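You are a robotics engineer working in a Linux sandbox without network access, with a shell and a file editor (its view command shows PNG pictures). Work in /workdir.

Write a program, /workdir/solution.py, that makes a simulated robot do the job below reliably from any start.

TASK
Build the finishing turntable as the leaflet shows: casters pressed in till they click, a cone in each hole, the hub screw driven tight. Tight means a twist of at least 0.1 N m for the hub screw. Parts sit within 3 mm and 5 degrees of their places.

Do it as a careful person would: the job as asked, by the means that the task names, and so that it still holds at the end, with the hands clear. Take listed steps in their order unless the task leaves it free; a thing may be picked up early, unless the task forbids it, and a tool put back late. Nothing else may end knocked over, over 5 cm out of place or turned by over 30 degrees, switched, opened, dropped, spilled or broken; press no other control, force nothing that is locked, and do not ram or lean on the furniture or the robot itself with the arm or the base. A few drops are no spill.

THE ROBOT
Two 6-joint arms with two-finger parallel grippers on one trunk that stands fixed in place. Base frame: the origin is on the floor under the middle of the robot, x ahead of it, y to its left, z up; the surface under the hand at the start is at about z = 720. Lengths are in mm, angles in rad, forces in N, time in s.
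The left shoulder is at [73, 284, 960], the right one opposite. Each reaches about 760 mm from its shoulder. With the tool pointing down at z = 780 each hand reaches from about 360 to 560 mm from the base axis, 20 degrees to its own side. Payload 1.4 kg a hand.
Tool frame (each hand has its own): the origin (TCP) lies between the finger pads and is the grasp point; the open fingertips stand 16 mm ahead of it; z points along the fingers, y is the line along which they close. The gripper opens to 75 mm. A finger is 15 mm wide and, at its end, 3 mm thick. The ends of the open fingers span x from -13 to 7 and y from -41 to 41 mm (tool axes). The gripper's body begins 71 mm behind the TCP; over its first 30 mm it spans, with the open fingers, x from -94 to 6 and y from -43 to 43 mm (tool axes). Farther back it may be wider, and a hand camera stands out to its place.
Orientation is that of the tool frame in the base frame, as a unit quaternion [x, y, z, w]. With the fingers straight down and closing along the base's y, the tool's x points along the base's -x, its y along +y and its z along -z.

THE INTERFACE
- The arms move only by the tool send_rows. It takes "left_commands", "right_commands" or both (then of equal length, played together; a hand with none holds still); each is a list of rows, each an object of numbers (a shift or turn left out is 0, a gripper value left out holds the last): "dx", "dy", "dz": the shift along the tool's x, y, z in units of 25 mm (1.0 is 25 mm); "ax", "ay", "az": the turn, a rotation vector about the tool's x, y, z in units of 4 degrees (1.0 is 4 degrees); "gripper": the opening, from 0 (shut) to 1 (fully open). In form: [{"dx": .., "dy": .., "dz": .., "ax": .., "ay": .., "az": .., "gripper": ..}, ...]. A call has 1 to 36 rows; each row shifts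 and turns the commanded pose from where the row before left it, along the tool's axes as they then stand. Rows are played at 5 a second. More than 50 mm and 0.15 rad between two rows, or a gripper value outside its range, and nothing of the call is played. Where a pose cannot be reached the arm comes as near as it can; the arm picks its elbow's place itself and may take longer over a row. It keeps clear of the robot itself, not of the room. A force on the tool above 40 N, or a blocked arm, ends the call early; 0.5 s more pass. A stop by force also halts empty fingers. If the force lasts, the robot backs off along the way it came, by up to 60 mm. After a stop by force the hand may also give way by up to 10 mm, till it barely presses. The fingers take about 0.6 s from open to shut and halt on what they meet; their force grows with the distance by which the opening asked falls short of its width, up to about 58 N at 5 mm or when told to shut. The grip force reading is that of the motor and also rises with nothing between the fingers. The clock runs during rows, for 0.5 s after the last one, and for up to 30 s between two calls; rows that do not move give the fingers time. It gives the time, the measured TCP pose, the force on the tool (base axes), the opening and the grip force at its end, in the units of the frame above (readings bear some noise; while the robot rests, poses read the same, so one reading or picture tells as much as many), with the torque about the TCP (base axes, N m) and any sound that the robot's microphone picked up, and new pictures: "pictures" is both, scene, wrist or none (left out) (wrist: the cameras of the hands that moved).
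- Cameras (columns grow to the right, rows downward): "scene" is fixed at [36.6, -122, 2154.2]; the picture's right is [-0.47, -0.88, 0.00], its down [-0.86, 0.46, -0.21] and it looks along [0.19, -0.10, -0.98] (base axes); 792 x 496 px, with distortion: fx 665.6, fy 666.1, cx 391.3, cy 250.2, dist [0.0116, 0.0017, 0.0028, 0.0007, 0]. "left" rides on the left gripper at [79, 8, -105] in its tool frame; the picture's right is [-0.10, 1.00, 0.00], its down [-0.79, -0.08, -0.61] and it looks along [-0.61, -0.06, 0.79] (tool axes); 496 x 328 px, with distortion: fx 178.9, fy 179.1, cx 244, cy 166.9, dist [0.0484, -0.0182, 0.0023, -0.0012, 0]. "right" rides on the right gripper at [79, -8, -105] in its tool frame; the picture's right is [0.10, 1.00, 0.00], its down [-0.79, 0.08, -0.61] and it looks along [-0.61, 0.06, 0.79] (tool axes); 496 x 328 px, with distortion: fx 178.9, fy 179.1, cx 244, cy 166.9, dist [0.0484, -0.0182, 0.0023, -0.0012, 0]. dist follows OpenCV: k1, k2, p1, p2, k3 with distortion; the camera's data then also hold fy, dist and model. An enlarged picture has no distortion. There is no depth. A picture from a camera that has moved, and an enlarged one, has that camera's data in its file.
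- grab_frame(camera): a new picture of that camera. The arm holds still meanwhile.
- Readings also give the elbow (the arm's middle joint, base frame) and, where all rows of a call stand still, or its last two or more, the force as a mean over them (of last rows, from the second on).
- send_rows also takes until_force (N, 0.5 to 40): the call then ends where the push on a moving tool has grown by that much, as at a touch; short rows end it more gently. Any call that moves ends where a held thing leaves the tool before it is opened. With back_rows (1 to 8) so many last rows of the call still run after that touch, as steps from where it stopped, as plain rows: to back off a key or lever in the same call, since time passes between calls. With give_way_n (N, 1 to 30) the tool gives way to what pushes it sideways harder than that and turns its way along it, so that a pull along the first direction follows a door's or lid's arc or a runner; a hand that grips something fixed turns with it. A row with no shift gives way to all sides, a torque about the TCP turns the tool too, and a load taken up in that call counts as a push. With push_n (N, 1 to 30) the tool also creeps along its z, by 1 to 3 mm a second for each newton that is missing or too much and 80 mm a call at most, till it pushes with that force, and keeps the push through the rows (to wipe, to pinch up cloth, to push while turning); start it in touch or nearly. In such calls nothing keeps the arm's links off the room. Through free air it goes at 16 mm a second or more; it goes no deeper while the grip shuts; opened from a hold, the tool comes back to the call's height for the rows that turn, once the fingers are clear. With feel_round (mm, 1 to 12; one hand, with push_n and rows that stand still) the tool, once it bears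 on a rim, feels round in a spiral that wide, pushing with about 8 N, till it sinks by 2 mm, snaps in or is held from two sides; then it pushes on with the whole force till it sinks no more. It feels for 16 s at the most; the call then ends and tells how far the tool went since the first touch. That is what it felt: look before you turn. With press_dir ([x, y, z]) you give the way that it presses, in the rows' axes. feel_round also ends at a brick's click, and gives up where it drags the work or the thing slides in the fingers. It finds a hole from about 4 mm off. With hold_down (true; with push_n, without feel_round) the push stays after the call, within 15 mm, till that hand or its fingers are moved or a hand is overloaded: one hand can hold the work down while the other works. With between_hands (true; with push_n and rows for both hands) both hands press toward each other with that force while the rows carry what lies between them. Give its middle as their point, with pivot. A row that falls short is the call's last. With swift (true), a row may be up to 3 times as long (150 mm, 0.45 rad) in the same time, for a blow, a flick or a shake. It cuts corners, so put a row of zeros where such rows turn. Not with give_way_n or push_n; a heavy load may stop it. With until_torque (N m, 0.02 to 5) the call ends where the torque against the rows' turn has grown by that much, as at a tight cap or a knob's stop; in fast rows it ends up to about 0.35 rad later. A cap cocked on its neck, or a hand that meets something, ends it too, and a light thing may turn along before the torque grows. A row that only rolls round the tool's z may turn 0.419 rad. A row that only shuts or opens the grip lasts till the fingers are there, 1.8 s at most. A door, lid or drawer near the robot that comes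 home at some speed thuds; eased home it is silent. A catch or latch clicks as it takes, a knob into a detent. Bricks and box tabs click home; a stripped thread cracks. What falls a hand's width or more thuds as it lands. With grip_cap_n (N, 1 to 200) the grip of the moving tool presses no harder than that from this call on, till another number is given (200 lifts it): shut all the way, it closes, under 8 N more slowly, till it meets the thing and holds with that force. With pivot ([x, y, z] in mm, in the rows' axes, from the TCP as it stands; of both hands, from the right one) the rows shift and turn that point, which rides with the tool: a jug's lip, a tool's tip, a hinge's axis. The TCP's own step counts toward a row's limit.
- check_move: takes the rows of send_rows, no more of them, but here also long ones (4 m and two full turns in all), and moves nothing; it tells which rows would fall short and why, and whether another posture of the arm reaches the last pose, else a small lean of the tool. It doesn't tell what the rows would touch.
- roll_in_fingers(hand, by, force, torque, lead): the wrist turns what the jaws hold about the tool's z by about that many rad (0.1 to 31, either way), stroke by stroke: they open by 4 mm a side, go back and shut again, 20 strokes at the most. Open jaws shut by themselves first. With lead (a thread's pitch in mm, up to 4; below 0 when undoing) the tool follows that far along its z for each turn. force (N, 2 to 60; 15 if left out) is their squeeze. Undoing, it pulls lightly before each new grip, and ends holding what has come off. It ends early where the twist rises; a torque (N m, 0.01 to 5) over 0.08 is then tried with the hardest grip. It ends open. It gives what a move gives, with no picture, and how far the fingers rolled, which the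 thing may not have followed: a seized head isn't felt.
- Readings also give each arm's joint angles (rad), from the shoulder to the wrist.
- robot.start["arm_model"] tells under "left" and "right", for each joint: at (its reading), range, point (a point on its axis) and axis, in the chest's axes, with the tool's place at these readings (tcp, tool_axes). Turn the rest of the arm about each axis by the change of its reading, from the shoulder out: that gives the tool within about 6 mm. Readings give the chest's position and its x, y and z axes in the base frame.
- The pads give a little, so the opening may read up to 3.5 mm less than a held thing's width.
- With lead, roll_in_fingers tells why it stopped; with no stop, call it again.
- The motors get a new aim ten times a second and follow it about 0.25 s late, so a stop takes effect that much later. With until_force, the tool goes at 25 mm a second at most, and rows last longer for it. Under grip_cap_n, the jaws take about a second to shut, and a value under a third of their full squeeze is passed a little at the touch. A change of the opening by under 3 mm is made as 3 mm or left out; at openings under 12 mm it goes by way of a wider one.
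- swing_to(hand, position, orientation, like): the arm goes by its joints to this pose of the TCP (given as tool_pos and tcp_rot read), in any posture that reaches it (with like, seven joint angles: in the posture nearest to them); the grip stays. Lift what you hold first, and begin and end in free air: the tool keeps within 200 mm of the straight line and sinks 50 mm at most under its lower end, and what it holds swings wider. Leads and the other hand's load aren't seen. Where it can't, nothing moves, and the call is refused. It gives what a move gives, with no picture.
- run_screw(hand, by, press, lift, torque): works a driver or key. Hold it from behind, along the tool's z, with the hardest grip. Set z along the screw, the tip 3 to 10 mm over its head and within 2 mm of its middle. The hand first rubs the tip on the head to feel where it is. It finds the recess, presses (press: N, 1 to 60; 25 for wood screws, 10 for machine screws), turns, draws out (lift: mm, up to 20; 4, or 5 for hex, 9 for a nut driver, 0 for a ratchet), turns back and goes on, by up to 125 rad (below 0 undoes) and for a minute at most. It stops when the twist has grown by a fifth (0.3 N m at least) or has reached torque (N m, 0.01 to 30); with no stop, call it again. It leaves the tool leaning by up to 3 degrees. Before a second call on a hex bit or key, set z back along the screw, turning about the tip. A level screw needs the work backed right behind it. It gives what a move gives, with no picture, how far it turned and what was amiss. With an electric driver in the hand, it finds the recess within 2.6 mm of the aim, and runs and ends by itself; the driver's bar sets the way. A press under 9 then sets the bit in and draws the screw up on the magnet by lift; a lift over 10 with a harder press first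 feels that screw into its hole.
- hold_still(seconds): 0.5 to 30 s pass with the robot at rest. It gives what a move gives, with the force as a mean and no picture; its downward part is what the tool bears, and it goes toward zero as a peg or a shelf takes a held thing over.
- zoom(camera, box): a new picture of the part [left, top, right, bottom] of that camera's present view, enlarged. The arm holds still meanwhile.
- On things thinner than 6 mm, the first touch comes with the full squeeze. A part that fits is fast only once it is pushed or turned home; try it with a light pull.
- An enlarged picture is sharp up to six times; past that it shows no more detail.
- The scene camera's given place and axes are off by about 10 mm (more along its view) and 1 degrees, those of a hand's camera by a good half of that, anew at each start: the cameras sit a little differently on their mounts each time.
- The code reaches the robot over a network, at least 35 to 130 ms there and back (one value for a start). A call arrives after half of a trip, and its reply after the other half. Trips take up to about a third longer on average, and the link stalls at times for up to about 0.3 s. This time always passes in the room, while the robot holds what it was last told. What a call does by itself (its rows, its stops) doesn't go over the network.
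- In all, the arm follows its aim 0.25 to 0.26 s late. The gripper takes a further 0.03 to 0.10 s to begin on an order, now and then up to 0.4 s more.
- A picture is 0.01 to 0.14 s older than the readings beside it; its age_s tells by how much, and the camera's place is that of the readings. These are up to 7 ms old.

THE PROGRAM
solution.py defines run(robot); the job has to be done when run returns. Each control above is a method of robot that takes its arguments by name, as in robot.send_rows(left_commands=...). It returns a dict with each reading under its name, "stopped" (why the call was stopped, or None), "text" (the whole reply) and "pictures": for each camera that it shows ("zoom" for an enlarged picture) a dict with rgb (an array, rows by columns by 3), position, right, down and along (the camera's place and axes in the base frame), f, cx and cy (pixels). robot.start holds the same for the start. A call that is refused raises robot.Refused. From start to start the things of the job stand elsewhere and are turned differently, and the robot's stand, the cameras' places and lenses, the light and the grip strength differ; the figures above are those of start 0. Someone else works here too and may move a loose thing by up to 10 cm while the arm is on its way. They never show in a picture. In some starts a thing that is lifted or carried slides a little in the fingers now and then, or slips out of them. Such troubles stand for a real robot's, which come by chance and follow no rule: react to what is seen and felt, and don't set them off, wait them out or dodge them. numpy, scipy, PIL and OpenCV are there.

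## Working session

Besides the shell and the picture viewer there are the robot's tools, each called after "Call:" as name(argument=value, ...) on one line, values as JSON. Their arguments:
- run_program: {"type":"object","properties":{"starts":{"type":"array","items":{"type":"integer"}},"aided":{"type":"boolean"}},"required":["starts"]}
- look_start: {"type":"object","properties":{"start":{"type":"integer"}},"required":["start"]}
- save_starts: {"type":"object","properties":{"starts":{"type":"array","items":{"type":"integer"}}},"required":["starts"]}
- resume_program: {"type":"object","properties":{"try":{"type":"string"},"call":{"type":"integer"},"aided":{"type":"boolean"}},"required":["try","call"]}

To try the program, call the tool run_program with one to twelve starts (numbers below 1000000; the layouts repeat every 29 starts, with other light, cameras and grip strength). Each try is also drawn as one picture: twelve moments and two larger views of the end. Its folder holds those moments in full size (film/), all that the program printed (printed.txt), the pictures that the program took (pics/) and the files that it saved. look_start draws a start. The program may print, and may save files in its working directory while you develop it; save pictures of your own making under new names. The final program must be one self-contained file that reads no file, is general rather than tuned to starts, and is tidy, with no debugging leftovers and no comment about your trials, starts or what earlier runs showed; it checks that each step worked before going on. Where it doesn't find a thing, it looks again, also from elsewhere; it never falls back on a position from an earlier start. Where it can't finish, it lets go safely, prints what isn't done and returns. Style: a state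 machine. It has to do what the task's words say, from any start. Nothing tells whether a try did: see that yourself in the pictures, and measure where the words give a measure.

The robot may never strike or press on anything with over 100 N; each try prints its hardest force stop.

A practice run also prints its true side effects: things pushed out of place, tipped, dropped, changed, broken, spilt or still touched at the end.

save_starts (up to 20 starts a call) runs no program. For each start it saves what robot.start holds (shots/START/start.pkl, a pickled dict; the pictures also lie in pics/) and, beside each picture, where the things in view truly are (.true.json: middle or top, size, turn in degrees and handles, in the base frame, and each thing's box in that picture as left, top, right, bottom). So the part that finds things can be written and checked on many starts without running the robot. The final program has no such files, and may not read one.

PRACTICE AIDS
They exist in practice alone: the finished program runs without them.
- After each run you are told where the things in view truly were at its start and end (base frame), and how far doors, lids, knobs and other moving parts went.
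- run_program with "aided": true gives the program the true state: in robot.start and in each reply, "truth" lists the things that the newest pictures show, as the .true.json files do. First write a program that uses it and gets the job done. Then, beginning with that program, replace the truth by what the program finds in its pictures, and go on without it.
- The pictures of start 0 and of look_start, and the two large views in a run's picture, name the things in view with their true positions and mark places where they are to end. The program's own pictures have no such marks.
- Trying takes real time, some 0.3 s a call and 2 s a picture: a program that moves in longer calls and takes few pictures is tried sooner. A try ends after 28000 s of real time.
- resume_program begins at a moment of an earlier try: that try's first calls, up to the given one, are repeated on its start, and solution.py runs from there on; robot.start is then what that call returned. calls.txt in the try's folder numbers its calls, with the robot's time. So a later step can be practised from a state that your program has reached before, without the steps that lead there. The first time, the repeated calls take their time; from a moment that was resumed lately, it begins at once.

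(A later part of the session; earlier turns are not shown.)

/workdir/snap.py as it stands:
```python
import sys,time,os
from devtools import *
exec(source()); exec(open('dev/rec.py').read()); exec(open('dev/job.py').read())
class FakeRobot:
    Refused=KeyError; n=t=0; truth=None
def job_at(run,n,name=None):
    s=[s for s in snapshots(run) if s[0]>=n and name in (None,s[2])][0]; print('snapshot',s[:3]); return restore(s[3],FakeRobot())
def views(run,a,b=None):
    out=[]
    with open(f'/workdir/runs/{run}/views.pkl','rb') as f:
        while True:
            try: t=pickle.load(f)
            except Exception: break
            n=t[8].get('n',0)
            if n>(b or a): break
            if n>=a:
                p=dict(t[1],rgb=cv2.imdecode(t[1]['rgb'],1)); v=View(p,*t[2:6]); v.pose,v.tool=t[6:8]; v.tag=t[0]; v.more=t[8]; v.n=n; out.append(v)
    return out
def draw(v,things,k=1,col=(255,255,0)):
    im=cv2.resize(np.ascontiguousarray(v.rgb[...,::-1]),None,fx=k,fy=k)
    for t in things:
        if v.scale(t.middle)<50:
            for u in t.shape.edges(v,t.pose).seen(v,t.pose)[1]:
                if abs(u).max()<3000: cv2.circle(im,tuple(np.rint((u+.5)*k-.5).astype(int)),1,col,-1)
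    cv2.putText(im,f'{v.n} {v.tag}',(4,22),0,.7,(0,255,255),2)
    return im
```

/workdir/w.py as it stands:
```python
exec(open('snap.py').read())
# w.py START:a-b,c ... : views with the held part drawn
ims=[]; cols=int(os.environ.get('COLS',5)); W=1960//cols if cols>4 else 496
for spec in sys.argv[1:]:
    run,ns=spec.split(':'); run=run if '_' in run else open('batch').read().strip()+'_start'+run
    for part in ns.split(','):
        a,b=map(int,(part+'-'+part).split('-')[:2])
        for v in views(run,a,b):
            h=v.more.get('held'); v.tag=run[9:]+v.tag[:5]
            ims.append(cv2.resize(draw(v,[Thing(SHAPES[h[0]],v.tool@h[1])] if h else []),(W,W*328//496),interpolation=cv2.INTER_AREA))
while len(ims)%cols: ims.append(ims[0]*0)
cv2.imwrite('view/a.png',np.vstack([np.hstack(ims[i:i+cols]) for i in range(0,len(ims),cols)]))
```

View /workdir/view/a.png

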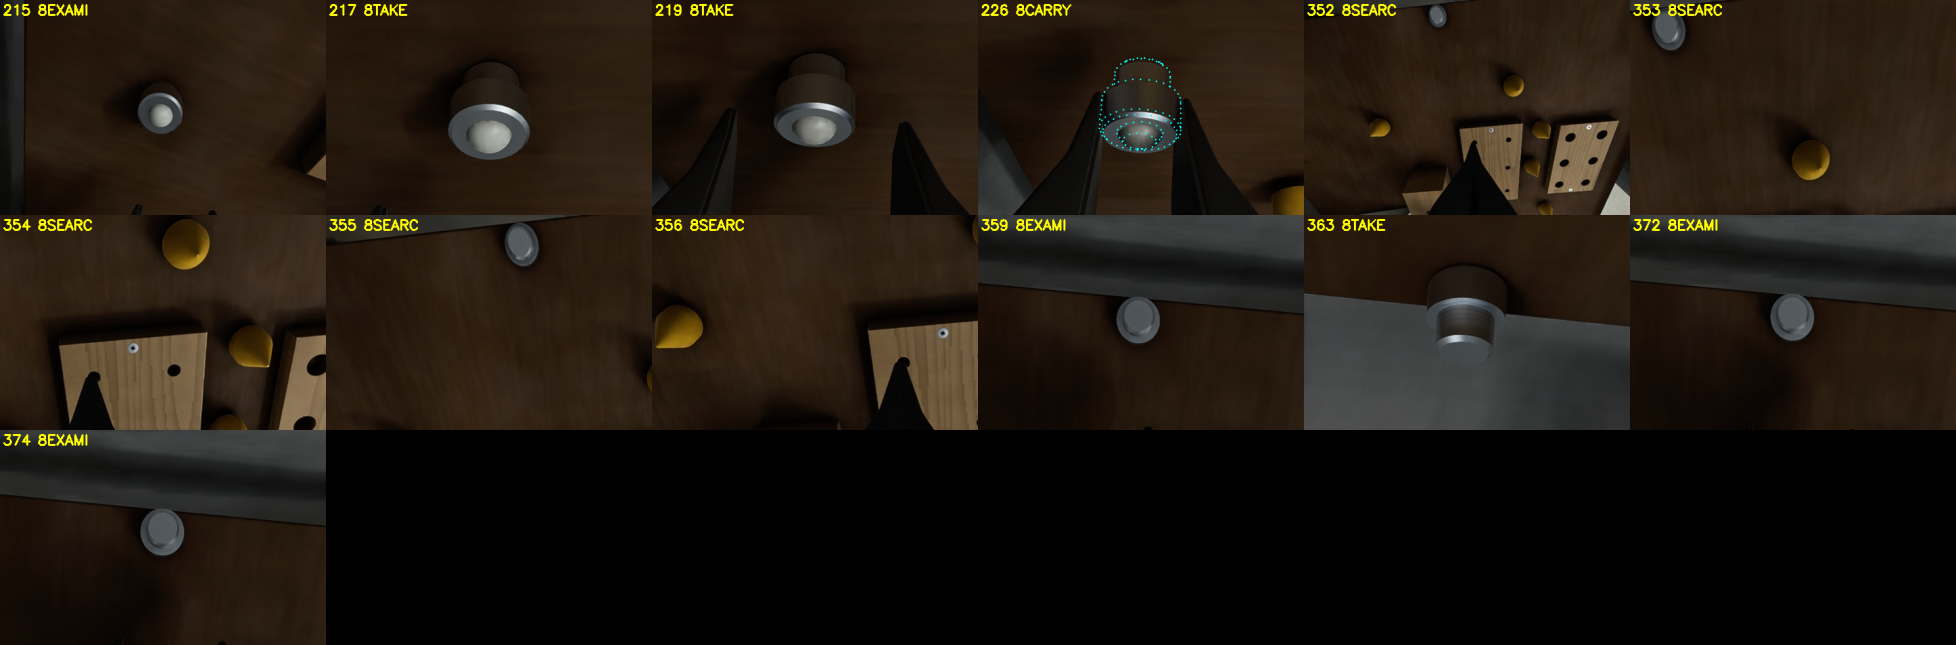

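```bash
cd /workdir && cat src/d_shapes.py; ls runs/031_start8 runs/031_start8/film | head -40
```

```text
# ---------------------------------------------------------------- shapes of the kit and the hand

TABLE = 720.0


def box_distance(points, low, high):
    outside = np.maximum(np.asarray(low) - points, points - np.asarray(high))
    return length(np.maximum(outside, 0)) + np.minimum(outside.max(-1), 0)


def pillar_distance(points, x, y, radius, low, high):
    flat = np.stack([np.hypot(points[..., 0] - x, points[..., 1] - y), points[..., 2]], -1)
    return box_distance(flat, (-1e3, low), (radius, high))


class Plate:
    """A flat wooden part with holes; its origin is the middle of its underside.
    Pillars and screw heads on it are given as x, y, radius and height of the top."""

    def __init__(self, name, half, thickness, holes, hole_radius, pillars=()):
        self.name, self.half, self.thickness, self.pillars = name, half, thickness, pillars
        self.holes, self.hole_radius = np.array(holes, float).reshape(-1, 2), hole_radius
        self.turns = 6 if len(half) == 1 else 2
        if len(half) == 1:
            self.rim = ring(half[0], thickness, 40)
            self.outline = Edges.circle(half[0], thickness, 90, contrast=-1)
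        else:
            self.rim = np.array([[a * half[0], b * half[1], thickness] for a, b in ((1, 1), (-1, 1), (-1, -1), (1, -1))])
            self.outline = Edges.join([Edges.line(a, b, unit((a + b) * [1, 1, 0]), 20, -1)
                                       for a, b in zip(self.rim, np.roll(self.rim, -1, 0))])
        self.all_edges = Edges.join([self.outline] + [Edges.circle(hole_radius, thickness, 16, hole, 1)
                                                      for hole in self.holes])
        self.extent, self.middle = length(self.rim).max() + 10, np.array([[0, 0, thickness / 2]])
        self.spheres = np.c_[ring(half[0] - thickness / 2, thickness / 2, 36), np.full(36, thickness / 2)]

    def hole(self, index):
        return np.r_[self.holes[index], self.thickness]

    def turned_like(self, T, other):
        """Of the poses that look the same as T, the one nearest to the other."""
        poses = T @ turn(2, 2 * np.pi * np.arange(self.turns) / self.turns)
        return poses[(poses[:, :3, 0] @ other[:3, 0]).argmax()]

    def edges(self, view, T):
        return self.all_edges

    def hulls(self, T):
        pillars = [np.r_[ring(radius, self.thickness, 12, (x, y)), ring(radius, top, 12, (x, y))]
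                   for x, y, radius, top in self.pillars]
        return [carry(T, points) for points in [np.r_[self.rim, self.rim * [1, 1, 0]]] + pillars]

    def emboss(self, ground, T):
        FINE.fill(ground, carry(T, self.rim * [*1 - 2.5 / np.resize(self.half, 2), 1]), T[2, 3] + self.thickness)
        for hole in self.holes:
            FINE.fill(ground, carry(T, ring(self.hole_radius + 1.2, 0, 16, hole)), T[2, 3])
        for x, y, radius, top in self.pillars:
            FINE.fill(ground, carry(T, ring(radius - 1.2, 0, 16, (x, y))), T[2, 3] + top)

    def distance(self, points):
        if len(self.half) == 1:
            nearest = pillar_distance(points, 0, 0, self.half[0], 0, self.thickness)
        else:
            nearest = box_distance(points, self.rim[2] * [1, 1, 0], self.rim[0])
        for x, y, radius, top in self.pillars:
            nearest = np.minimum(nearest, pillar_distance(points, x, y, radius, 0, top))
        return nearest


class Block(Plate):
    """A plate so thick that its sides show."""

    def edges(self, view, T):
        return Edges.box(self.rim[2] * [1, 1, 0], self.rim[0], carry(inverse(T), view.eye[None])[0], outline_only=True)


class Solid:
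    """A turned part; its origin is the middle of its lower end.

    The profile is a closed outline of radius and height, anticlockwise. Rests are the tilts at
    which it lies still on a flat top. Metal shows its colour only where it mirrors the room above."""

    def __init__(self, name, profile, colour, rests, metal=False, bore=0.0):
        self.name, self.colour, self.rests, self.metal = name, colour, rests, metal
        self.profile = np.array(profile, float)
        self.radius, self.height = self.profile.max(0)
        self.extent = length(self.profile).max()
        self.middle = np.array([[0, 0, self.height / 2]])
        self.stretches = [(a, b) for a, b in zip(self.profile, np.roll(self.profile, -1, 0)) if a[0] + b[0] > 0]
        corners = np.r_[self.profile, [[0, 0], [0, self.height]]]
        self.outer = cv2.convexHull(corners.astype(np.float32))[:, 0].astype(float)
        self.faces = unit((np.roll(self.outer, -1, 0) - self.outer)[:, ::-1] * [1, -1])
        self.hull = np.concatenate([ring(r, z, 16) for r, z in self.outer if r > 0] + [[[0, 0, self.height]]])
        self.section = cv2.fillPoly(np.zeros((int(self.height * 8) + 17, int(self.radius * 8) + 9), np.uint8),
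                                    [np.round(self.profile * 8 + [0, 8]).astype(np.int32)], 1)
        self.section = cv2.erode(self.section, np.ones((3, 3), np.uint8))
        self.spheres = np.c_[self.hull[::2], np.zeros(len(self.hull[::2]))]
        self._spread_probes(bore)

    def _spread_probes(self, bore):
        """Points all over the surface, with normal, area and colour; a bore counts as a dark lid."""
        spacing = np.sqrt(self.radius * (self.radius + self.height)) / 5
        ends = [z for r, z in self.profile if r == bore]
        skins = [(a, b, self.colour) for a, b in self.stretches if max(a[0], b[0]) > bore]
        if bore:
            skins += [(np.array([0, min(ends)]), np.array([bore, min(ends)]), DARK),
                      (np.array([bore, max(ends)]), np.array([0, max(ends)]), DARK)]
        probes = []
        for a, b, colour in skins:
            out, up = unit(b - a)[::-1] * [1, -1]
            count = int(np.ceil(length(b - a) / spacing))
            for r, z in a + (b - a) * ((np.arange(count) + 0.5) / count)[:, None]:
                around = max(int(2 * np.pi * r / spacing), 4)
                area = 2 * np.pi * r * length(b - a) / count / around
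                probes.append(np.c_[ring(r, z, around), ring(out, up, around), np.tile([area, colour], (around, 1))])
        probes = np.concatenate(probes)
        self.points, self.normals, self.areas = probes[:, :3], probes[:, 3:6], probes[:, 6]
        self.colours = probes[:, 7].astype(int)
        self.skin = np.concatenate([self.points[self.colours != DARK]] + [ring(r, z, 16) for r, z in self.profile])
        self.bulk = (self.areas @ self.points / self.areas.sum())[None]
        directions = leaning(np.zeros(3), *grid(np.arange(0, 360, 15), np.arange(0, 181, 5)).T)[:, None, :3, 2]
        self.unhidden = ~self.hides(self.points + 0.3 * self.normals, directions).reshape(24, 37, -1)

    def hides(self, points, directions):
        """Whether the part itself lies in the way from points on it along directions."""
        hidden = False
        for step in np.geomspace(0.6, 2 * self.extent, 22):
            way = points + step * directions
            row = np.clip(np.round(way[..., 2] * 8 + 8).astype(int), 0, self.section.shape[0] - 1)
            column = np.minimum(np.round(np.hypot(way[..., 0], way[..., 1]) * 8).astype(int), self.section.shape[1] - 1)
            hidden = hidden | (self.section[row, column] > 0)
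        return hidden

    def areas_seen(self, eyes):
        """The probes' areas, or zero where the part hides them from the eyes (in its own axes)."""
        toward = unit(eyes - self.middle)
        heading, tilt = np.degrees([np.arctan2(toward[:, 1], toward[:, 0]), np.arccos(np.clip(toward[:, 2], -1, 1))])
        return self.areas * self.unhidden[np.rint(heading / 15).astype(int) % 24, np.rint(tilt / 5).astype(int)]

    def edges(self, view, T):
        eye = carry(inverse(T), view.eye[None])[0]
        parts = [Edges.circle(r, z, int(np.clip(3 * r, 12, 40))) for r, z in self.profile if r > 2]
        for a, b in self.stretches:
            out, up = unit(b - a)[::-1] * [1, -1]
            cosine = (a[0] - (eye[2] - a[1]) * up / max(out, 0.01)) / max(length(eye[:2]), 1e-6)
            if out > 0.2 and length(b - a) > 1.5 and abs(cosine) < 1:
                for side in (-1, 1):
                    around = turn(2, np.arctan2(eye[1], eye[0]) + side * np.arccos(cosine))
                    start, end, normal = carry(around, np.array([(a[0], 0, a[1]), (b[0], 0, b[1]), (out, 0, up)]))
                    parts.append(Edges.line(start, end, normal, int(length(b - a) / 1.6) + 1))
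        edges = Edges.join(parts)
        return edges[~self.hides(edges.points, unit(eye - edges.points))]

    def hulls(self, T):
        return [carry(T, self.hull)]

    def distance(self, points):
        flat = np.stack([length(points[..., :2]), points[..., 2]], -1)
        sides = self.faces[:, 0] > -0.5
        return (flat @ self.faces[sides].T - (self.faces * self.outer).sum(1)[sides]).max(-1)


class Rod(Solid):
    """A turned part that is told by its lengthwise edges alone."""

    def edges(self, view, T):
        edges = super().edges(view, T)
        return edges[abs(edges.tangents[:, 2]) > 0.9]


class Driver:
    """The electric driver; its origin is the tip of its bit, and its grip pads face along y."""

    name = "driver"
    BODY = np.array([[-20.0, -19.7, 114.0], [20.0, 19.7, 244.0]])
    BAR = np.array([[-28.0, -4.0, 98.0], [20.0, 4.0, 106.0]])
    SHAFT_RADIUS, COLLAR, REST = 3.4, (14.0, 87.0), TABLE + 6
    APPROACH, DRAW = 75.0, 78.0
    extent, middle = 245.0, np.array([[0, 0, 120.0]])
    spheres = np.r_[grid([0], [0], np.arange(3.4, 87, 8), [SHAFT_RADIUS]), grid([0], [0], [110, 140, 170, 200, 225], [29])]

    def edges(self, view, T):
        eye = carry(inverse(T), view.eye[None])[0]
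        body = Edges.box(*self.BODY, eye, outline_only=True)
        body.points[:, :2] *= 1 - 0.05 * abs(np.sin(2 * np.arctan2(eye[1], eye[0])))
        bar = Edges.box(self.BAR[0], self.BAR[1] * [-0.8, 1, 1], eye, outline_only=True)
        return Edges.join([body[body.points[:, 2] < 235], bar[bar.points[:, 0] < -16.1]])

    def emboss(self, ground, T):
        FINE.fill(ground, carry(T, ring(self.COLLAR[0], 0, 12)), T[2, 3] + self.BODY[1, 2])

    def hulls(self, T):
        collar = np.r_[ring(self.COLLAR[0], self.COLLAR[1], 12), ring(self.COLLAR[0], self.BODY[0, 2], 12)]
        shaft = np.r_[ring(self.SHAFT_RADIUS, 0, 8), ring(self.SHAFT_RADIUS, self.COLLAR[1], 8)]
        return [carry(T, points) for points in (grid(*self.BODY.T), grid(*self.BAR.T), collar, shaft)]

    def distance(self, points):
        return np.minimum.reduce([box_distance(points, *self.BODY), box_distance(points, *self.BAR),
                                  pillar_distance(points, 0, 0, self.COLLAR[0], 0, self.BODY[0, 2])])


class Fingers:
    """The gripper in its tool frame. Each section of a finger is z, least x, greatest x, thickness."""

    TIP = 16.0
    SECTIONS = np.array([[16, -7.5, 5.5, 3], [-11, -26, 6.5, 7], [-35, -47, 7.5, 17], [-52, -94, 8, 23], [-71, -94, 9, 27]])
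    BODY = np.array([[x, y, z] for x in (-97, 8) for y in (-66, 66) for z in (-71, -100)], float)
    INNER_EDGE = ((3.5, 16.0), (-5.8, 16.0), (-19.0, -1.5), (-29.0, -13.0))
    OUTER_EDGE = ((2.3, 14.0), (6.3, -10.0), (13.4, -28.0))

    def edges(self, view, T):
        parts = []
        for side in (-1, 1):
            face = side * view.opening / 2
            ridge = [(6.5, face + side * thickness, z) for thickness, z in self.OUTER_EDGE]
            parts += [Edges.line(a, b, (0, side, 0), 10) for a, b in zip(ridge, ridge[1:])]
            parts.append(Edges.line((5, face + 0.4 * side, self.TIP), (5, face + 1.8 * side, self.TIP), (1, 0, 1), 4))
            if view.opening / 2 > side * carry(inverse(T), view.eye[None])[0, 1] + 6:
                inner = [(x, face, z) for x, z in self.INNER_EDGE]
                parts += [Edges.line(a, b, (0, -side, 0), 7) for a, b in zip(inner, inner[1:])]
        return Edges.join(parts)

    def spheres(self, opening):
        """The whole hand as rows of x, y, z and radius."""
        balls = []
        for z in (14.5, 10.5, 6.5, 2, -3, -8, -14, -21, -30, -42, -58):
            low, high, thickness = (np.interp(-z, -self.SECTIONS[:, 0], self.SECTIONS[:, k]) for k in (1, 2, 3))
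            across = np.linspace(low + thickness / 2, high - thickness / 2, 4)
            balls.append(grid(across, np.array([-0.5, 0.5]) * (opening + thickness), [z], [thickness / 2]))
        return np.concatenate(balls + [grid([-82, -57, -32, -7], [-50, -25, 0, 25, 50], [-86], [16]),
                                       grid([-44], [0], [-120, -155, -190], [40]),
                                       grid([10, 35, 60], [0], [-125], [15]), [[86, 0, -114, 26]]])

    def hulls(self, T, opening, margin=1.0):
        pieces = [self.BODY]
        for side in (-1, 1):
            corners = [[[x, side * (opening / 2 + y), z + margin] for x in (low - margin, high + margin)
                        for y in (-margin, thickness + margin)] for z, low, high, thickness in self.SECTIONS]
            pieces += [np.array(a + b) for a, b in zip(corners, corners[1:])]
        return [carry(T, piece) for piece in pieces]


class Balls:
    """Spheres given as rows of x, y, z and radius."""

    def __init__(self, spheres):
        self.spheres, self.middle = spheres, spheres[:, :3].mean(0)[None]
        self.extent = (length(spheres[:, :3] - self.middle) + spheres[:, 3]).max()

    def distance(self, points):
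        return np.minimum.reduce([length(points - ball[:3]) - ball[3] for ball in self.spheres])


FINGERS, DRIVER = Fingers(), Driver()
BASE = Plate("base", (86, 86), 21, ring(64, 0, 6)[:, :2], 8.0, [(0, 0, 6, 67)])
PLATTER = Plate("platter", (92,), 12, ring(70, 0, 6)[:, :2], 4.0, [(0, 0, 22, 28)])
PLATTER_RIM = Plate("platter's rim", PLATTER.half, PLATTER.thickness, (), 0)
CASTER_TRAY = Plate("caster tray", (48, 78), 18, grid([-27, 27], [-54, 0, 54]), 8.7, [(0, y, 4.5, 19) for y in (-71, 71)])
CONE_TRAY = Plate("cone tray", (53, 88), 18, grid([-30, 30], [-60, 0, 60]), 4.7, [(0, y, 4.5, 19) for y in (-81, 81)])
HUB_TRAY = Plate("hub tray", (28, 85), 18, [(0, -60)], 3.5, [(0, 56, 5.5, 30), (0, -78, 4.5, 19), (0, 78, 4.5, 19)])
BLOCK = Block("driver block", (35, 52.5), 70, [(0, 0)], 4.5)

CONE = Solid("cone", [(0, 0), (2.9, 0), (3.9, 1), (3.9, 8), (14, 8), (14, 17.8), (1, 45.6), (0, 46)], YELLOW, (0, 38, 115))
CASTER = Solid("caster", [(0, 0), (6.7, 0), (7.9, 1.2), (7.9, 10), (11, 10), (11, 19), (10, 20), (6.2, 20), (4.5, 22.4),
                          (2, 23.7), (0, 24)], STEEL, (0, 72), metal=True)
SLEEVE = Solid("sleeve", [(7.2, 0), (9, 0), (10, 1), (10, 45), (9, 46), (7.2, 46), (6.2, 45), (6.2, 1)],
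               YELLOW, (0, 90), metal=True, bore=6.2)
WASHER = Solid("washer", [(3.3, 3.6), (10.2, 3.6), (10.2, 0.8), (11, 0), (17, 0), (17, 8), (16, 9), (4.1, 9), (3.3, 8.2)],
               BLACK, (0, 90, 180), metal=True, bore=3.3)
SCREW = Solid("screw", [(0, 0), (2.9, 0), (2.9, 16), (5.4, 16), (5.4, 18.5), (4, 20), (0, 20)], STEEL, (81, 180), metal=True)
HEAD = Solid("screw head", [(0, 13), (2.9, 13), *SCREW.profile[2:]], STEEL, ())
BIT = Solid("bit", [(0, 0), (0.8, 0), (2.8, 8.5), (2.8, 24.5), (3.4, 25), (3.4, 86), (8.5, 86), (14.3, 94), (14.3, 113), (0, 113)], STEEL, ())
SHAFT = Rod("shaft", BIT.profile, STEEL, ())


def handled(shape, width, grips, stages, weight):
    """Tell how a part is handled: its width (mm) between the fingers, the heights on its axis at which they
    take it, the tilts at which it may be set down on the table, and its weight (N)."""
    shape.width, shape.grips, shape.stages, shape.weight = width, grips, stages, weight


handled(CONE, 28, [15], (0, 41, 115), 0.1)
handled(CASTER, 22, [17], (0, 72), 0.3)
handled(SLEEVE, 20, [36], (0, 90), 0.7)
handled(WASHER, 34, [6, 3], (0, 12, 90, 95, 180), 0.1)
handled(SCREW, 10.8, [17.5], (81,), 0.05)
handled(PLATTER, 44, [19.5], (0,), 2.0)
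handled(DRIVER, 43, range(150, 200, 8), (), 4.3)
KIT = {CASTER: 6, SLEEVE: 1, CONE: 6, WASHER: 1, SCREW: 1}
runs/031_start8:
calls.txt
done
film
film.png
log.pkl
out.txt
pics
printed.txt
solution.py
states.pkl
views.pkl

runs/031_start8/film:
00_0s.png
01_32s.png
02_65s.png
03_100s.png
04_162s.png
05_233s.png
06_295s.png
07_412s.png
08_510s.png
09_705s.png
10_838s.png
11_925s.png
```

```bash
cd /workdir && cat src/c_view.py
```

```text
# ---------------------------------------------------------------- pictures and edge fitting

YELLOW, STEEL, BLACK, DARK, GREEN, RED, BROWN, BARE, WOOD, PALE = range(10)


def ramp(value, none, full):
    return np.clip((value - none) / (full - none), 0, 1)


def picture_pose(picture):
    axes = np.array([picture["right"], picture["down"], picture["along"]], float).T
    T = placed(np.eye(4), picture["position"])
    T[:3, :3] = Rotation.from_matrix(axes).as_matrix()
    return T


def sample(image, uv):
    """Bilinear samples of an image at pixel positions (... x 2)."""
    flat = np.asarray(uv, np.float32).reshape(-1, 2)
    count = len(flat)
    grid = np.zeros((-(-max(count, 1) // 1024) * 1024, 2), np.float32)
    grid[:count] = flat
    out = cv2.remap(image, grid.reshape(-1, 1024, 2), None, cv2.INTER_LINEAR, borderMode=cv2.BORDER_REPLICATE)
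    return out.reshape((-1,) + image.shape[2:])[:count].reshape(np.shape(uv)[:-1] + image.shape[2:])


class View:
    """One undistorted picture of a hand camera, with the arm's state when it was taken."""

    def __init__(self, picture, hand, q, play, opening):
        self.rgb = np.ascontiguousarray(picture["rgb"], np.uint8)
        self.focal, self.centre = float(picture["f"]), np.array([picture["cx"], picture["cy"]], float)
        self.size = np.array(self.rgb.shape[1::-1])
        self.hand, self.q, self.play, self.opening = hand, q, play, opening
        self.smooth = cv2.GaussianBlur(self.rgb.astype(np.float32), (0, 0), 0.7)
        self.clear = np.ones(self.rgb.shape[:2], np.uint8)
        self.pose = self.tool = None

    @property
    def eye(self):
        return place(self.pose)

    def project(self, points):
        local = (points - self.eye) @ self.pose[:3, :3]
        return local[..., :2] / np.maximum(local[..., 2:], 1.0) * self.focal + self.centre

    def scale(self, point):
        """Pixels per mm at a point."""
        return self.focal / np.maximum((point - self.eye) @ self.pose[:3, 2], 1.0)

    def rays(self, uv):
        flat = (np.asarray(uv, float) - self.centre) / self.focal
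        return unit(np.concatenate([flat, np.ones_like(flat[..., :1])], -1) @ self.pose[:3, :3].T)

    def at_height(self, uv, z):
        rays = self.rays(uv)
        return self.eye + rays * (z - self.eye[2]) / np.minimum(rays[..., 2:], -0.02)

    def open_at(self, uv, border=2):
        """Which pixel positions lie in the picture and are not hidden by the robot."""
        return ((uv > border) & (uv < self.size - 1 - border)).all(-1) & (self.clear[self.index(uv)] > 0)

    def index(self, uv):
        column, row = np.moveaxis(np.clip(uv + 0.5, 0, self.size - 1).astype(int), -1, 0)
        return row, column

    def paint(self, mask, hulls, value=1):
        """Fill the outlines of convex point sets into a mask."""
        for points in hulls:
            uv = np.clip(self.project(points), -5000, 5000)
            cv2.fillConvexPoly(mask, cv2.convexHull(np.round(uv * 8).astype(np.int32)), value, shift=3)
        return mask

    def colours(self, woods=()):
        """How far each pixel is of each colour of the kit. Woods are the outlines of wooden things,
        on which a grey or a pale yellow must be purer to count."""
        red, green, blue = np.moveaxis(self.smooth, -1, 0)
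        warmth, richness = (red - blue) / (red + blue + 14), (green - blue) / (green + blue + 14)
        limit, least = np.full((2,) + warmth.shape, 0.15, np.float32)
        for hulls in woods:
            inside = cv2.dilate(self.paint(self.blank(), hulls), np.ones((5, 5))) > 0
            if inside.sum() > 50:
                limit[inside] = np.clip(0.5 * np.median(warmth[inside]), 0.03, 0.15)
                least[inside] = np.clip(np.median(richness[inside]) + 0.08, 0.15, 0.3)
        grey = ramp(warmth - limit, 0.04, -0.04) * ramp((green - red) / (green + red + 14), 0.16, 0.10)
        brown = (warmth > 0.13) & (warmth < 0.62) & (green > 0.53 * red - 2) & (green < 0.88 * red)
        plain = brown & (warmth > 0.2) & (green < 0.8 * red)
        table = float(np.percentile(red[plain], 35)) if plain.sum() > 500 else 60.0
        yellow = ramp(richness, 0.36, 0.52) * ramp(green / (red + 1) + 0.6 * np.maximum(richness - 0.5, 0), 0.52, 0.62)
        maps = {YELLOW: yellow * ramp(green / (red + 1), 1.2, 1.05),
                STEEL: grey * ramp(green / table, 0.6, 1.2),
                BLACK: grey * ramp(green / table, 2.4, 1.5) * ramp(green / table, 0.08, 0.2),
                DARK: ramp(red / table, 1.0, 0.5),
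                GREEN: ramp((green - red) / (green + red + 14), 0.12, 0.25) * ramp((green - blue) / (green + blue + 14), 0.08, 0.18),
                RED: (red > 2.8 * np.maximum(green, blue)) & (red > 0.9 * table + 10),
                BROWN: brown & ((warmth < 0.5) | (red < 2.0 * table)),
                BARE: brown & (warmth > 0.17) & (green < 0.84 * red) & (red < 2.0 * table),
                WOOD: (warmth > 0.04) & (warmth < 0.55) & (green > 0.62 * red) & (red > 1.7 * table),
                PALE: ramp(richness - least, 0, 0.06) * ramp(abs(green / (red + 1) - 0.95), 0.15, 0.1)}
        return np.dstack([maps[key] for key in sorted(maps)]).astype(np.float32)

    def alone(self):
        """The same picture in its camera's own frame, with nothing masked."""
        other = copy.copy(self)
        other.pose, other.clear = np.eye(4), np.ones_like(self.clear)
        return other

    def from_frame(self, T):
        """The same picture with its camera placed in the axes of a pose."""
        other = copy.copy(self)
        other.pose = inverse(T) @ self.pose
        return other

    def without(self, hulls):
        """The same picture with these outlines masked."""
        other = copy.copy(self)
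        other.clear = self.paint(self.clear.copy(), [hull for hull in hulls if self.scale(hull).max() < 50], 0)
        return other

    def without_yellow(self):
        other = copy.copy(self)
        other.clear = self.clear * cv2.erode((self.colours()[..., YELLOW] < 0.5).astype(np.uint8), np.ones((5, 5)))
        return other

    def blank(self):
        return np.zeros(self.rgb.shape[:2], np.uint8)


class Edges:
    """Points on a shape's visible edges: place, tangent, outward direction, and whether
    the outside is brighter (+1), darker (-1) or either (0)."""

    def __init__(self, points, tangents, outward, contrast=0.0):
        self.points, self.tangents, self.outward = points, tangents, outward
        self.contrast = np.broadcast_to(np.asarray(contrast, float), len(points))

    def __getitem__(self, keep):
        return Edges(self.points[keep], self.tangents[keep], self.outward[keep], self.contrast[keep])

    def shifted(self, by):
        return Edges(self.points + by, self.tangents, self.outward, self.contrast)

    @staticmethod
    def join(parts):
        fields = ("points", "tangents", "outward", "contrast")
        return Edges(*(np.concatenate([getattr(part, name) for part in parts]) for name in fields))

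    @staticmethod
    def circle(radius, z, count, centre=(0.0, 0.0), contrast=0.0):
        outward = ring(1.0, 0.0, count)
        return Edges(ring(radius, z, count, centre), outward[:, [1, 0, 2]] * [-1, 1, 0], outward, contrast)

    @staticmethod
    def line(a, b, outward, count, contrast=0.0):
        a, b = np.array(a, float), np.array(b, float)
        points = a + (b - a) * ((np.arange(count) + 0.5) / count)[:, None]
        return Edges(points, np.tile(unit(b - a), (count, 1)), np.tile(np.array(outward, float), (count, 1)), contrast)

    @staticmethod
    def box(low, high, eye, outline_only=False):
        """The edges of a box that are seen from the eye."""
        corners, parts = np.array([low, high], float), []
        for along, a, b in grid(range(3), range(2), range(2)):
            i, j = (along + 1) % 3, (along + 2) % 3
            ends, outward = corners.copy(), np.zeros(3)
            ends[:, [i, j]], outward[[i, j]] = (corners[a, i], corners[b, j]), (2 * a - 1, 2 * b - 1)
            faces = (outward * (eye - ends[0]) > 0).sum()
            if faces == 1 or faces == 2 and not outline_only:
                parts.append(Edges.line(*ends, outward, int(length(ends[1] - ends[0]) / 5) + 1))
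        return Edges.join(parts)

    def seen(self, view, T):
        """World points, their pixels and their outward normals in the picture."""
        world = carry(T, self.points)
        R = np.swapaxes(T[..., :3, :3], -1, -2)
        uv = view.project(world)
        along = unit(view.project(world + 0.1 * self.tangents @ R) - uv)
        normal = along[..., ::-1] * [1, -1]
        side = ((view.project(world + 0.1 * self.outward @ R) - uv) * normal).sum(-1)
        return world, uv, normal * np.where(side < 0, -1, 1)[..., None]


def edge_strength(inner, outer, contrast):
    """How much two neighbouring colours differ, relative to their brightness."""
    change = (outer - inner) / (outer + inner + 30.0)
    grey = change.mean(-1)
    tint = length(change - grey[..., None])
    return np.where(grey * contrast < 0, 0.15, 1.0) * np.sqrt(grey ** 2 + 1.5 * tint ** 2)


def find_edges(view, uv, normal, contrast, reach):
    """Search along the normals; gives the offset (px) and strength of the likeliest edge."""
    steps = np.arange(-np.ceil(reach) - 1.5, np.ceil(reach) + 1.6, 0.5)
    colours = sample(view.smooth, uv[:, None] + normal[:, None] * steps[:, None])
    strength = edge_strength(colours[:, :-4], colours[:, 4:], contrast[:, None])
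    slope = length(colours[:, 4:] - colours[:, :-4])
    offsets = steps[2:-2]
    peak = (slope[:, 1:-1] >= slope[:, :-2]) & (slope[:, 1:-1] >= slope[:, 2:])
    merit = peak * np.tanh(strength[:, 1:-1] / 0.15) * np.exp(-0.5 * (offsets[1:-1] / (0.7 * reach)) ** 2)
    best, rows = merit.argmax(1) + 1, np.arange(len(uv))
    before, at, after = slope[rows, best - 1], slope[rows, best], slope[rows, best + 1]
    fraction = np.clip(0.5 * (before - after) / np.minimum(before - 2 * at + after, -1e-6), -1, 1)
    return offsets[best] + 0.5 * fraction, strength[rows, best] * (merit.max(1) > 0)


def edge_score(edges, poses, view, gap_mm):
    """For each of many poses, how well the edges part different colours; hidden points count as fair."""
    world, uv, normal = edges.seen(view, poses)
    across = normal * np.maximum(gap_mm * view.scale(world), 1.0)[..., None]
    strength = edge_strength(sample(view.smooth, uv - across), sample(view.smooth, uv + across), edges.contrast)
    return np.where(view.open_at(uv), np.tanh(strength / 0.2), 0.3).mean(-1)


class Fit:
    """A fitted pose, the information (6 x 6) that the pictures gave, the share of the shape's edge
    points that were in sight, their number to a view, and the share of them that met an edge."""

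    def __init__(self, pose, information=np.zeros((6, 6)), in_sight=0.0, count=0, support=0.0):
        self.pose, self.information, self.in_sight, self.count, self.support = pose, information, in_sight, count, support


def spread_matrix(degrees, mm, axes=None):
    """Inverse covariance of a pose step with the given spreads, along the given axes."""
    weights = np.diag(1 / np.r_[np.radians(np.broadcast_to(degrees, 3)), np.broadcast_to(mm, 3)] ** 2)
    frame = np.kron(np.eye(2), np.eye(3) if axes is None else axes)
    return frame @ weights @ frame.T


def fit_pose(shape, start, views, prior, reaches=(3.0, 2.0, 1.2, 0.8), anchor=None):
    """Fit a shape's edges in the views, searching as far as the reaches (mm) in turn.
    The prior is an inverse covariance about the anchor pose (or the start)."""
    T, anchor = start, start if anchor is None else anchor
    for reach_mm in reaches:
        rows, gaps, weights, widths, shares = [], [], [], [], []
        for view in views:
            edges = shape.edges(view, T)
            world, uv, normal = edges.seen(view, T)
            keep = view.open_at(uv)
            shares.append(keep.mean())
            if keep.sum() < 5:
                continue
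            world, uv, normal = world[keep], uv[keep], normal[keep]
            scale = view.scale(world)
            reach = float(np.clip(reach_mm * np.median(scale), 1.5, 30))
            gap, strength = find_edges(view, uv, normal, edges.contrast[keep], reach)
            lateral = np.c_[normal, -(normal * (uv - view.centre)).sum(1) / view.focal]
            push = lateral @ view.pose[:3, :3].T * scale[:, None]
            noise = np.hypot(0.5, 0.15 * scale)
            rows.append(np.c_[np.cross(world - place(T), push), push] / noise[:, None])
            gaps.append(gap / noise)
            weights.append(np.tanh(strength / 0.07) ** 2)
            widths.append(np.maximum(0.35 * reach / noise, 1.0))
        if not rows:
            return Fit(T)
        J, gap, weight, width = (np.concatenate(v) for v in (rows, gaps, weights, widths))
        step, pull = np.zeros(6), step_between(T, anchor)
        for slack in (2.0, 1.4, 1.0, 1.0):
            trust = 0.3 * weight / (1 + ((gap - J @ step) / (width * slack)) ** 2) ** 2
            information = J.T @ (J * trust[:, None])
            step = np.linalg.solve(information + prior, J.T @ (trust * gap) + prior @ pull)
        T = nudged(T, step)
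    support = float(np.mean(weight * np.exp(-0.5 * ((gap - J @ step) / 1.3) ** 2)))
    return Fit(T, information, max(shares), len(gap) / len(rows), support)
```

```bash
cd /workdir && python - <<'E'
import cv2,numpy as np,glob
ims=[cv2.imread(sorted(glob.glob(f'runs/031_start{s}/film/*'))[-1]) for s in (8,1,26,18)]
print([i.shape for i in ims])
ims=[np.clip(i.astype(float)*(120/i.mean()),0,255).astype(np.uint8) for i in ims]
cv2.imwrite('view/b.png',np.vstack([np.hstack(ims[:2]),np.hstack(ims[2:])]))
E
grep -n "^#\|^[A-Z_]*: \|^the " runs/031_start14/out.txt | sed -n 1,200p | awk -F: '{print $2 $3}' | cut -c1-90 | grep -v CHOOSE | head -90
```

```text
[(400, 640, 3), (400, 640, 3), (400, 640, 3), (400, 640, 3)]
#0 0s cpu2 SURVEY caster 16
#61 101s cpu91 EXAMINE caster 16
#64 137s cpu92 PLAN caster 16
#64 137s cpu93 TAKE caster 16
#76 157s cpu93 CARRY caster 16
#80 164s cpu94 INSERT caster 16
#123 216s cpu95 CLICK caster 16
#135 242s cpu95 EXAMINE caster 15
#139 254s cpu96 PLAN caster 15
#139 254s cpu98 TAKE caster 15
#151 279s cpu99 CARRY caster 15
#155 284s cpu99 INSERT caster 15
INSERT the left arm was stopped
#156 287s cpu99 RECOVER caster 15
the caster has slipped out of the left hand
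#162 293s cpu99 EXAMINE caster 15
#166 304s cpu100 PLAN caster 15
#166 304s cpu101 TAKE caster 15
TAKE the fingers don't get round the caster
#175 322s cpu102 RECOVER caster 15
#180 328s cpu102 EXAMINE caster 15
#183 338s cpu103 PLAN caster 15
#183 338s cpu105 TAKE caster 15
#193 359s cpu105 CARRY caster 15
#198 369s cpu106 INSERT caster 15
#267 443s cpu108 CLICK caster 15
#278 458s cpu108 EXAMINE caster 14
#283 471s cpu109 PLAN caster 14
#283 471s cpu109 TAKE caster 14
#296 490s cpu110 CARRY caster 14
#300 508s cpu113 SET_DOWN caster 14
#305 516s cpu114 EXAMINE caster 14
#308 529s cpu115 PLAN caster 14
#308 529s cpu116 TAKE caster 14
#317 546s cpu116 CARRY caster 14
#321 552s cpu117 INSERT caster 14
#351 586s cpu118 CLICK caster 14
#364 612s cpu118 EXAMINE caster 13
#369 620s cpu120 PLAN caster 13
#369 620s cpu122 TAKE caster 13
TAKE the fingers don't get round the caster
#378 636s cpu123 RECOVER caster 13
#383 642s cpu123 EXAMINE caster 13
#385 648s cpu124 PLAN caster 13
#385 648s cpu125 TAKE caster 13
#393 665s cpu126 CARRY caster 13
#397 673s cpu126 INSERT caster 13
#417 697s cpu127 CLICK caster 13
#429 722s cpu128 EXAMINE caster 12
#434 735s cpu129 PLAN caster 12
#434 735s cpu132 TAKE caster 12
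TAKE the fingers don't get round the caster
#443 750s cpu132 RECOVER caster 12
#448 756s cpu132 EXAMINE caster 12
#452 762s cpu134 PLAN caster 12
#452 762s cpu136 TAKE caster 12
TAKE the fingers don't get round the caster
#461 778s cpu136 RECOVER caster 12
#466 783s cpu136 EXAMINE caster 12
#470 789s cpu138 PLAN caster 12
#470 789s cpu140 TAKE caster 12
#482 809s cpu140 CARRY caster 12
#484 818s cpu142 SET_DOWN caster 12
#489 826s cpu142 EXAMINE caster 12
#493 837s cpu144 PLAN caster 12
#493 837s cpu144 TAKE caster 12
#505 859s cpu145 CARRY caster 12
#507 866s cpu147 SET_DOWN caster 12
#512 874s cpu147 EXAMINE caster 12
#516 884s cpu149 PLAN caster 12
#516 884s cpu149 TAKE caster 12
#528 911s cpu150 CARRY caster 12
#531 918s cpu150 INSERT caster 12
INSERT the caster didn't go into its seat
#597 996s cpu152 RECOVER caster 12
#602 1002s cpu152 CARRY caster 12
#605 1005s cpu152 INSERT caster 12
INSERT the caster didn't go into its seat
#675 1081s cpu154 RECOVER caster 12
#680 1086s cpu154 CARRY caster 12
#683 1091s cpu154 INSERT caster 12
INSERT the caster didn't go into its seat
#754 1170s cpu156 RECOVER caster 12
#759 1175s cpu156 CARRY caster 12
#761 1181s cpu158 SET_DOWN caster 12
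#766 1189s cpu158 EXAMINE caster 12
#768 1193s cpu159 PLAN caster 12
#768 1193s cpu160 TAKE caster 12
#780 1209s cpu160 CARRY caster 12
#783 1214s cpu160 INSERT caster 12
```

View /workdir/view/b.png

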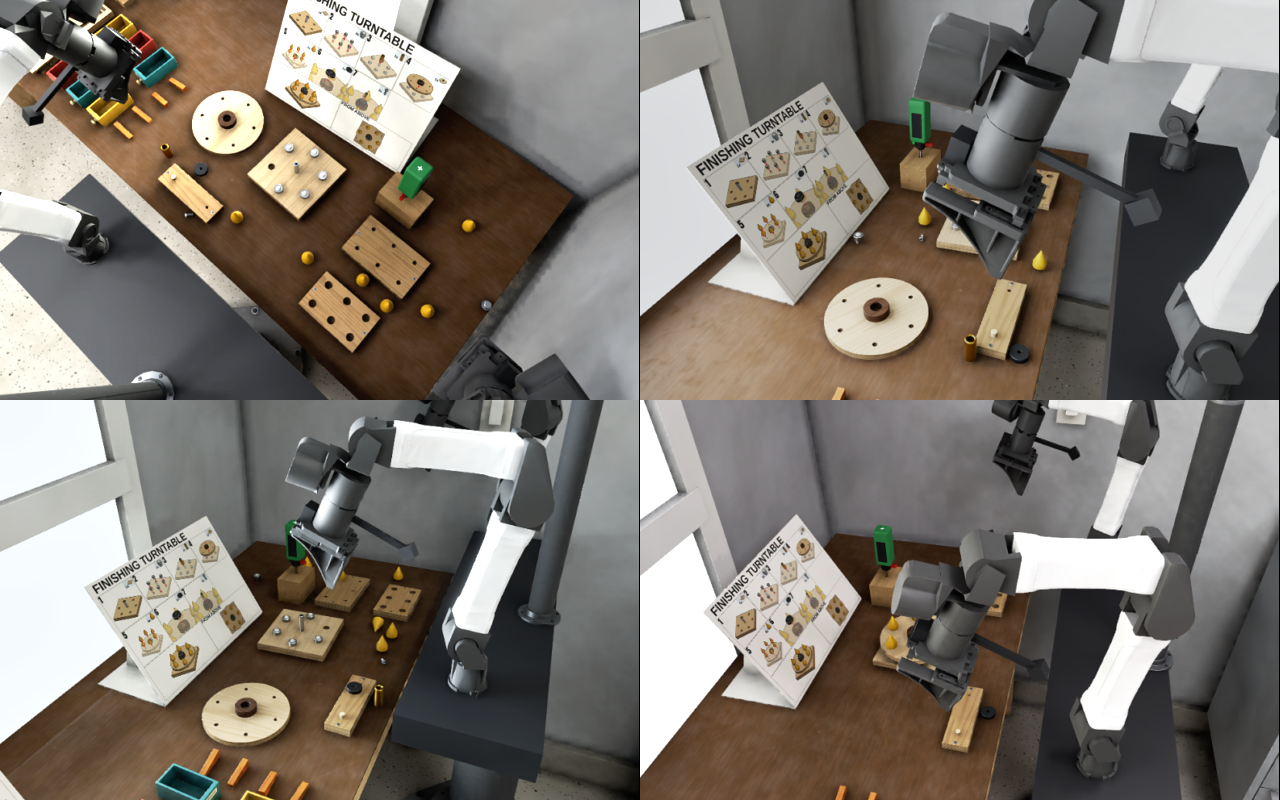

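```bash
cd /workdir && sed -n '/^#166 .*PLAN/,/^#180/p;/^#369 .*PLAN/,/^#383/p;/^#434 .*PLAN/,/^#466/p;/^#516 .*PLAN/,/^#597/p' runs/031_start14/out.txt | cut -c1-130 | head -90; COLS=7 python w.py 14:166-174,369-377,434-442,452-460,528-550
```

```text
#166 304s cpu100 PLAN caster 15
    plan 0s right cost 2.8 seat(435 98 732) t0 slant 20/20 open 36.0
#166 304s cpu101 TAKE caster 15
    reloc (-1.0 -2.2 0.2)
    reloc (-0.4 1.8 0.2)
    steer 5 (2.7 7.8 3.3) -> (2.8 2.6 2.9)  J3 2.55
TAKE: the fingers don't get round the caster
#175 322s cpu102 RECOVER caster 15
#180 328s cpu102 CHOOSE caster 15
#369 620s cpu120 PLAN caster 13
    plan 2s right cost 24.9 TABLE(310 10 727) t72 slant 35/33 open 36.0
#369 620s cpu122 TAKE caster 13
    reloc (-0.5 -0.0 -3.5)
    reloc (-0.5 -0.1 -1.2)
    steer 5 (2.3 0.7 -13.8) -> (2.2 0.4 -15.4)  J3 1.98
TAKE: the fingers don't get round the caster
#378 636s cpu123 RECOVER caster 13
#383 642s cpu123 CHOOSE caster 13
#434 735s cpu129 PLAN caster 12
    plan 2s right cost 25.8 TABLE(310 10 727) t72 slant 35/33 open 36.0
#434 735s cpu132 TAKE caster 12
    reloc (-0.3 -0.3 -1.2)
    reloc (0.2 0.3 -1.1)
    steer 5 (1.6 0.5 -12.5) -> (1.6 -0.1 -13.2)  J3 1.99
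TAKE: the fingers don't get round the caster
#443 750s cpu132 RECOVER caster 12
#448 756s cpu132 CHOOSE caster 12
#448 756s cpu132 EXAMINE caster 12
    found 1s caster(229 -217 732)t72 a1.14 T(242 -220 731)t72
#452 762s cpu134 PLAN caster 12
    plan 2s right cost 34.4 TABLE(310 10 727) t72 slant 35/33 open 36.0
#452 762s cpu136 TAKE caster 12
    reloc (0.2 0.3 0.1)
    reloc (0.1 -0.6 -0.6)
    steer 5 (1.2 1.6 -11.1) -> (1.5 1.6 -12.2)  J3 2.00
TAKE: the fingers don't get round the caster
#461 778s cpu136 RECOVER caster 12
#466 783s cpu136 CHOOSE caster 12
#516 884s cpu149 PLAN caster 12
    plan 0s left cost 6.0 seat(379 67 732) t0 slant 32/40 open 36.0
#516 884s cpu149 TAKE caster 12
    reloc (-0.1 -1.3 0.3)
    reloc (0.3 -0.1 0.1)
    steer 4 (0.8 0.3 -5.9) -> (-0.7 0.8 -0.3)  J3 1.19
    grip 20.2
#528 911s cpu150 CARRY caster 12
    held 0.77 (-1.3 0.1 12.1) lean -39.1 0.1 h 15.7 w 20.2
    plan 0s left cost 3.9 seat(380 3 732) t0 slant 34/39 open 20.2
    plate base 0.87 sight 0.85 (-0.0 -1.4 -0.4 -0.3) #531
#531 918s cpu150 INSERT caster 12
    held 0.72 (-1.5 0.0 12.2) lean -38.7 0.2 h 15.7 w 20.2
    plate base 0.87 sight 0.88 (-0.0 0.4 -1.8 -0.6) #534
    steer 5 (2.3 -2.2 -4.1) -> (0.6 0.8 -0.5) tilt 1.2 J3 2.17
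    peck depth 4.5 #542
    plate base 0.85 sight 0.83 (-0.2 0.6 0.1 0.4) #544
    steer 4 (0.3 0.3 4.8) -> (0.1 0.3 -0.1) tilt 1.3 J3 2.18
    peck depth 4.3 #551
    plate base 0.86 sight 0.83 (0.1 -0.4 -0.3 0.1) #553
    steer 1 (0.2 0.3 4.5) -> (-0.2 0.2 0.7) tilt 1.2 J3 2.18
    peck depth 4.6 #557
    plate base 0.87 sight 0.83 (0.1 1.0 1.3 0.0) #559
    steer 2 (1.1 -0.4 3.6) -> (0.1 0.3 3.5) tilt 1.1 J3 2.18
    peck depth 2.9 #564
    held 0.58 (-1.7 -0.1 12.4) lean -38.9 0.2 h 15.8 w 20.2
    plate base 0.87 sight 0.72 (-0.1 -1.7 -1.1 -1.4) #566
    touch corr (-2.3 1.6 1.2) miss (-3.0 2.2)
    plate base 0.86 sight 0.72 (0.1 2.4 0.8 1.7) #568
    steer 4 (1.0 -2.0 4.0) -> (0.1 -0.1 3.5) tilt 0.2 J3 2.16
    peck depth -2.4 #574
    held 0.72 (-0.7 0.0 11.5) lean -38.7 0.0 h 15.4 w 20.2
    plate base 0.86 sight 0.81 (-0.1 -2.4 0.2 -1.8) #576
    touch corr (1.2 -0.8 -0.6) miss (3.5 -1.5)
    plate base 0.87 sight 0.84 (0.0 1.2 0.4 1.5) #578
    steer 5 (-2.8 2.6 2.5) -> (-0.4 -0.0 -1.2) tilt 0.4 J3 2.15
    peck depth 0.9 #584
    held 0.71 (-1.7 -0.1 12.4) lean -38.9 0.2 h 15.9 w 20.2
    plate base 0.86 sight 0.79 (0.1 -1.3 -0.4 -1.3) #586
    touch corr (-0.5 0.3 0.2) miss (0.2 2.1)
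    plate base 0.85 sight 0.83 (-0.2 0.7 0.0 1.2) #588
    steer 5 (-1.0 -2.8 3.1) -> (0.3 -0.5 3.1) tilt 0.9 J3 2.15
    peck depth 3.0 #596
INSERT: the caster didn't go into its seat
#597 996s cpu152 RECOVER caster 12
```

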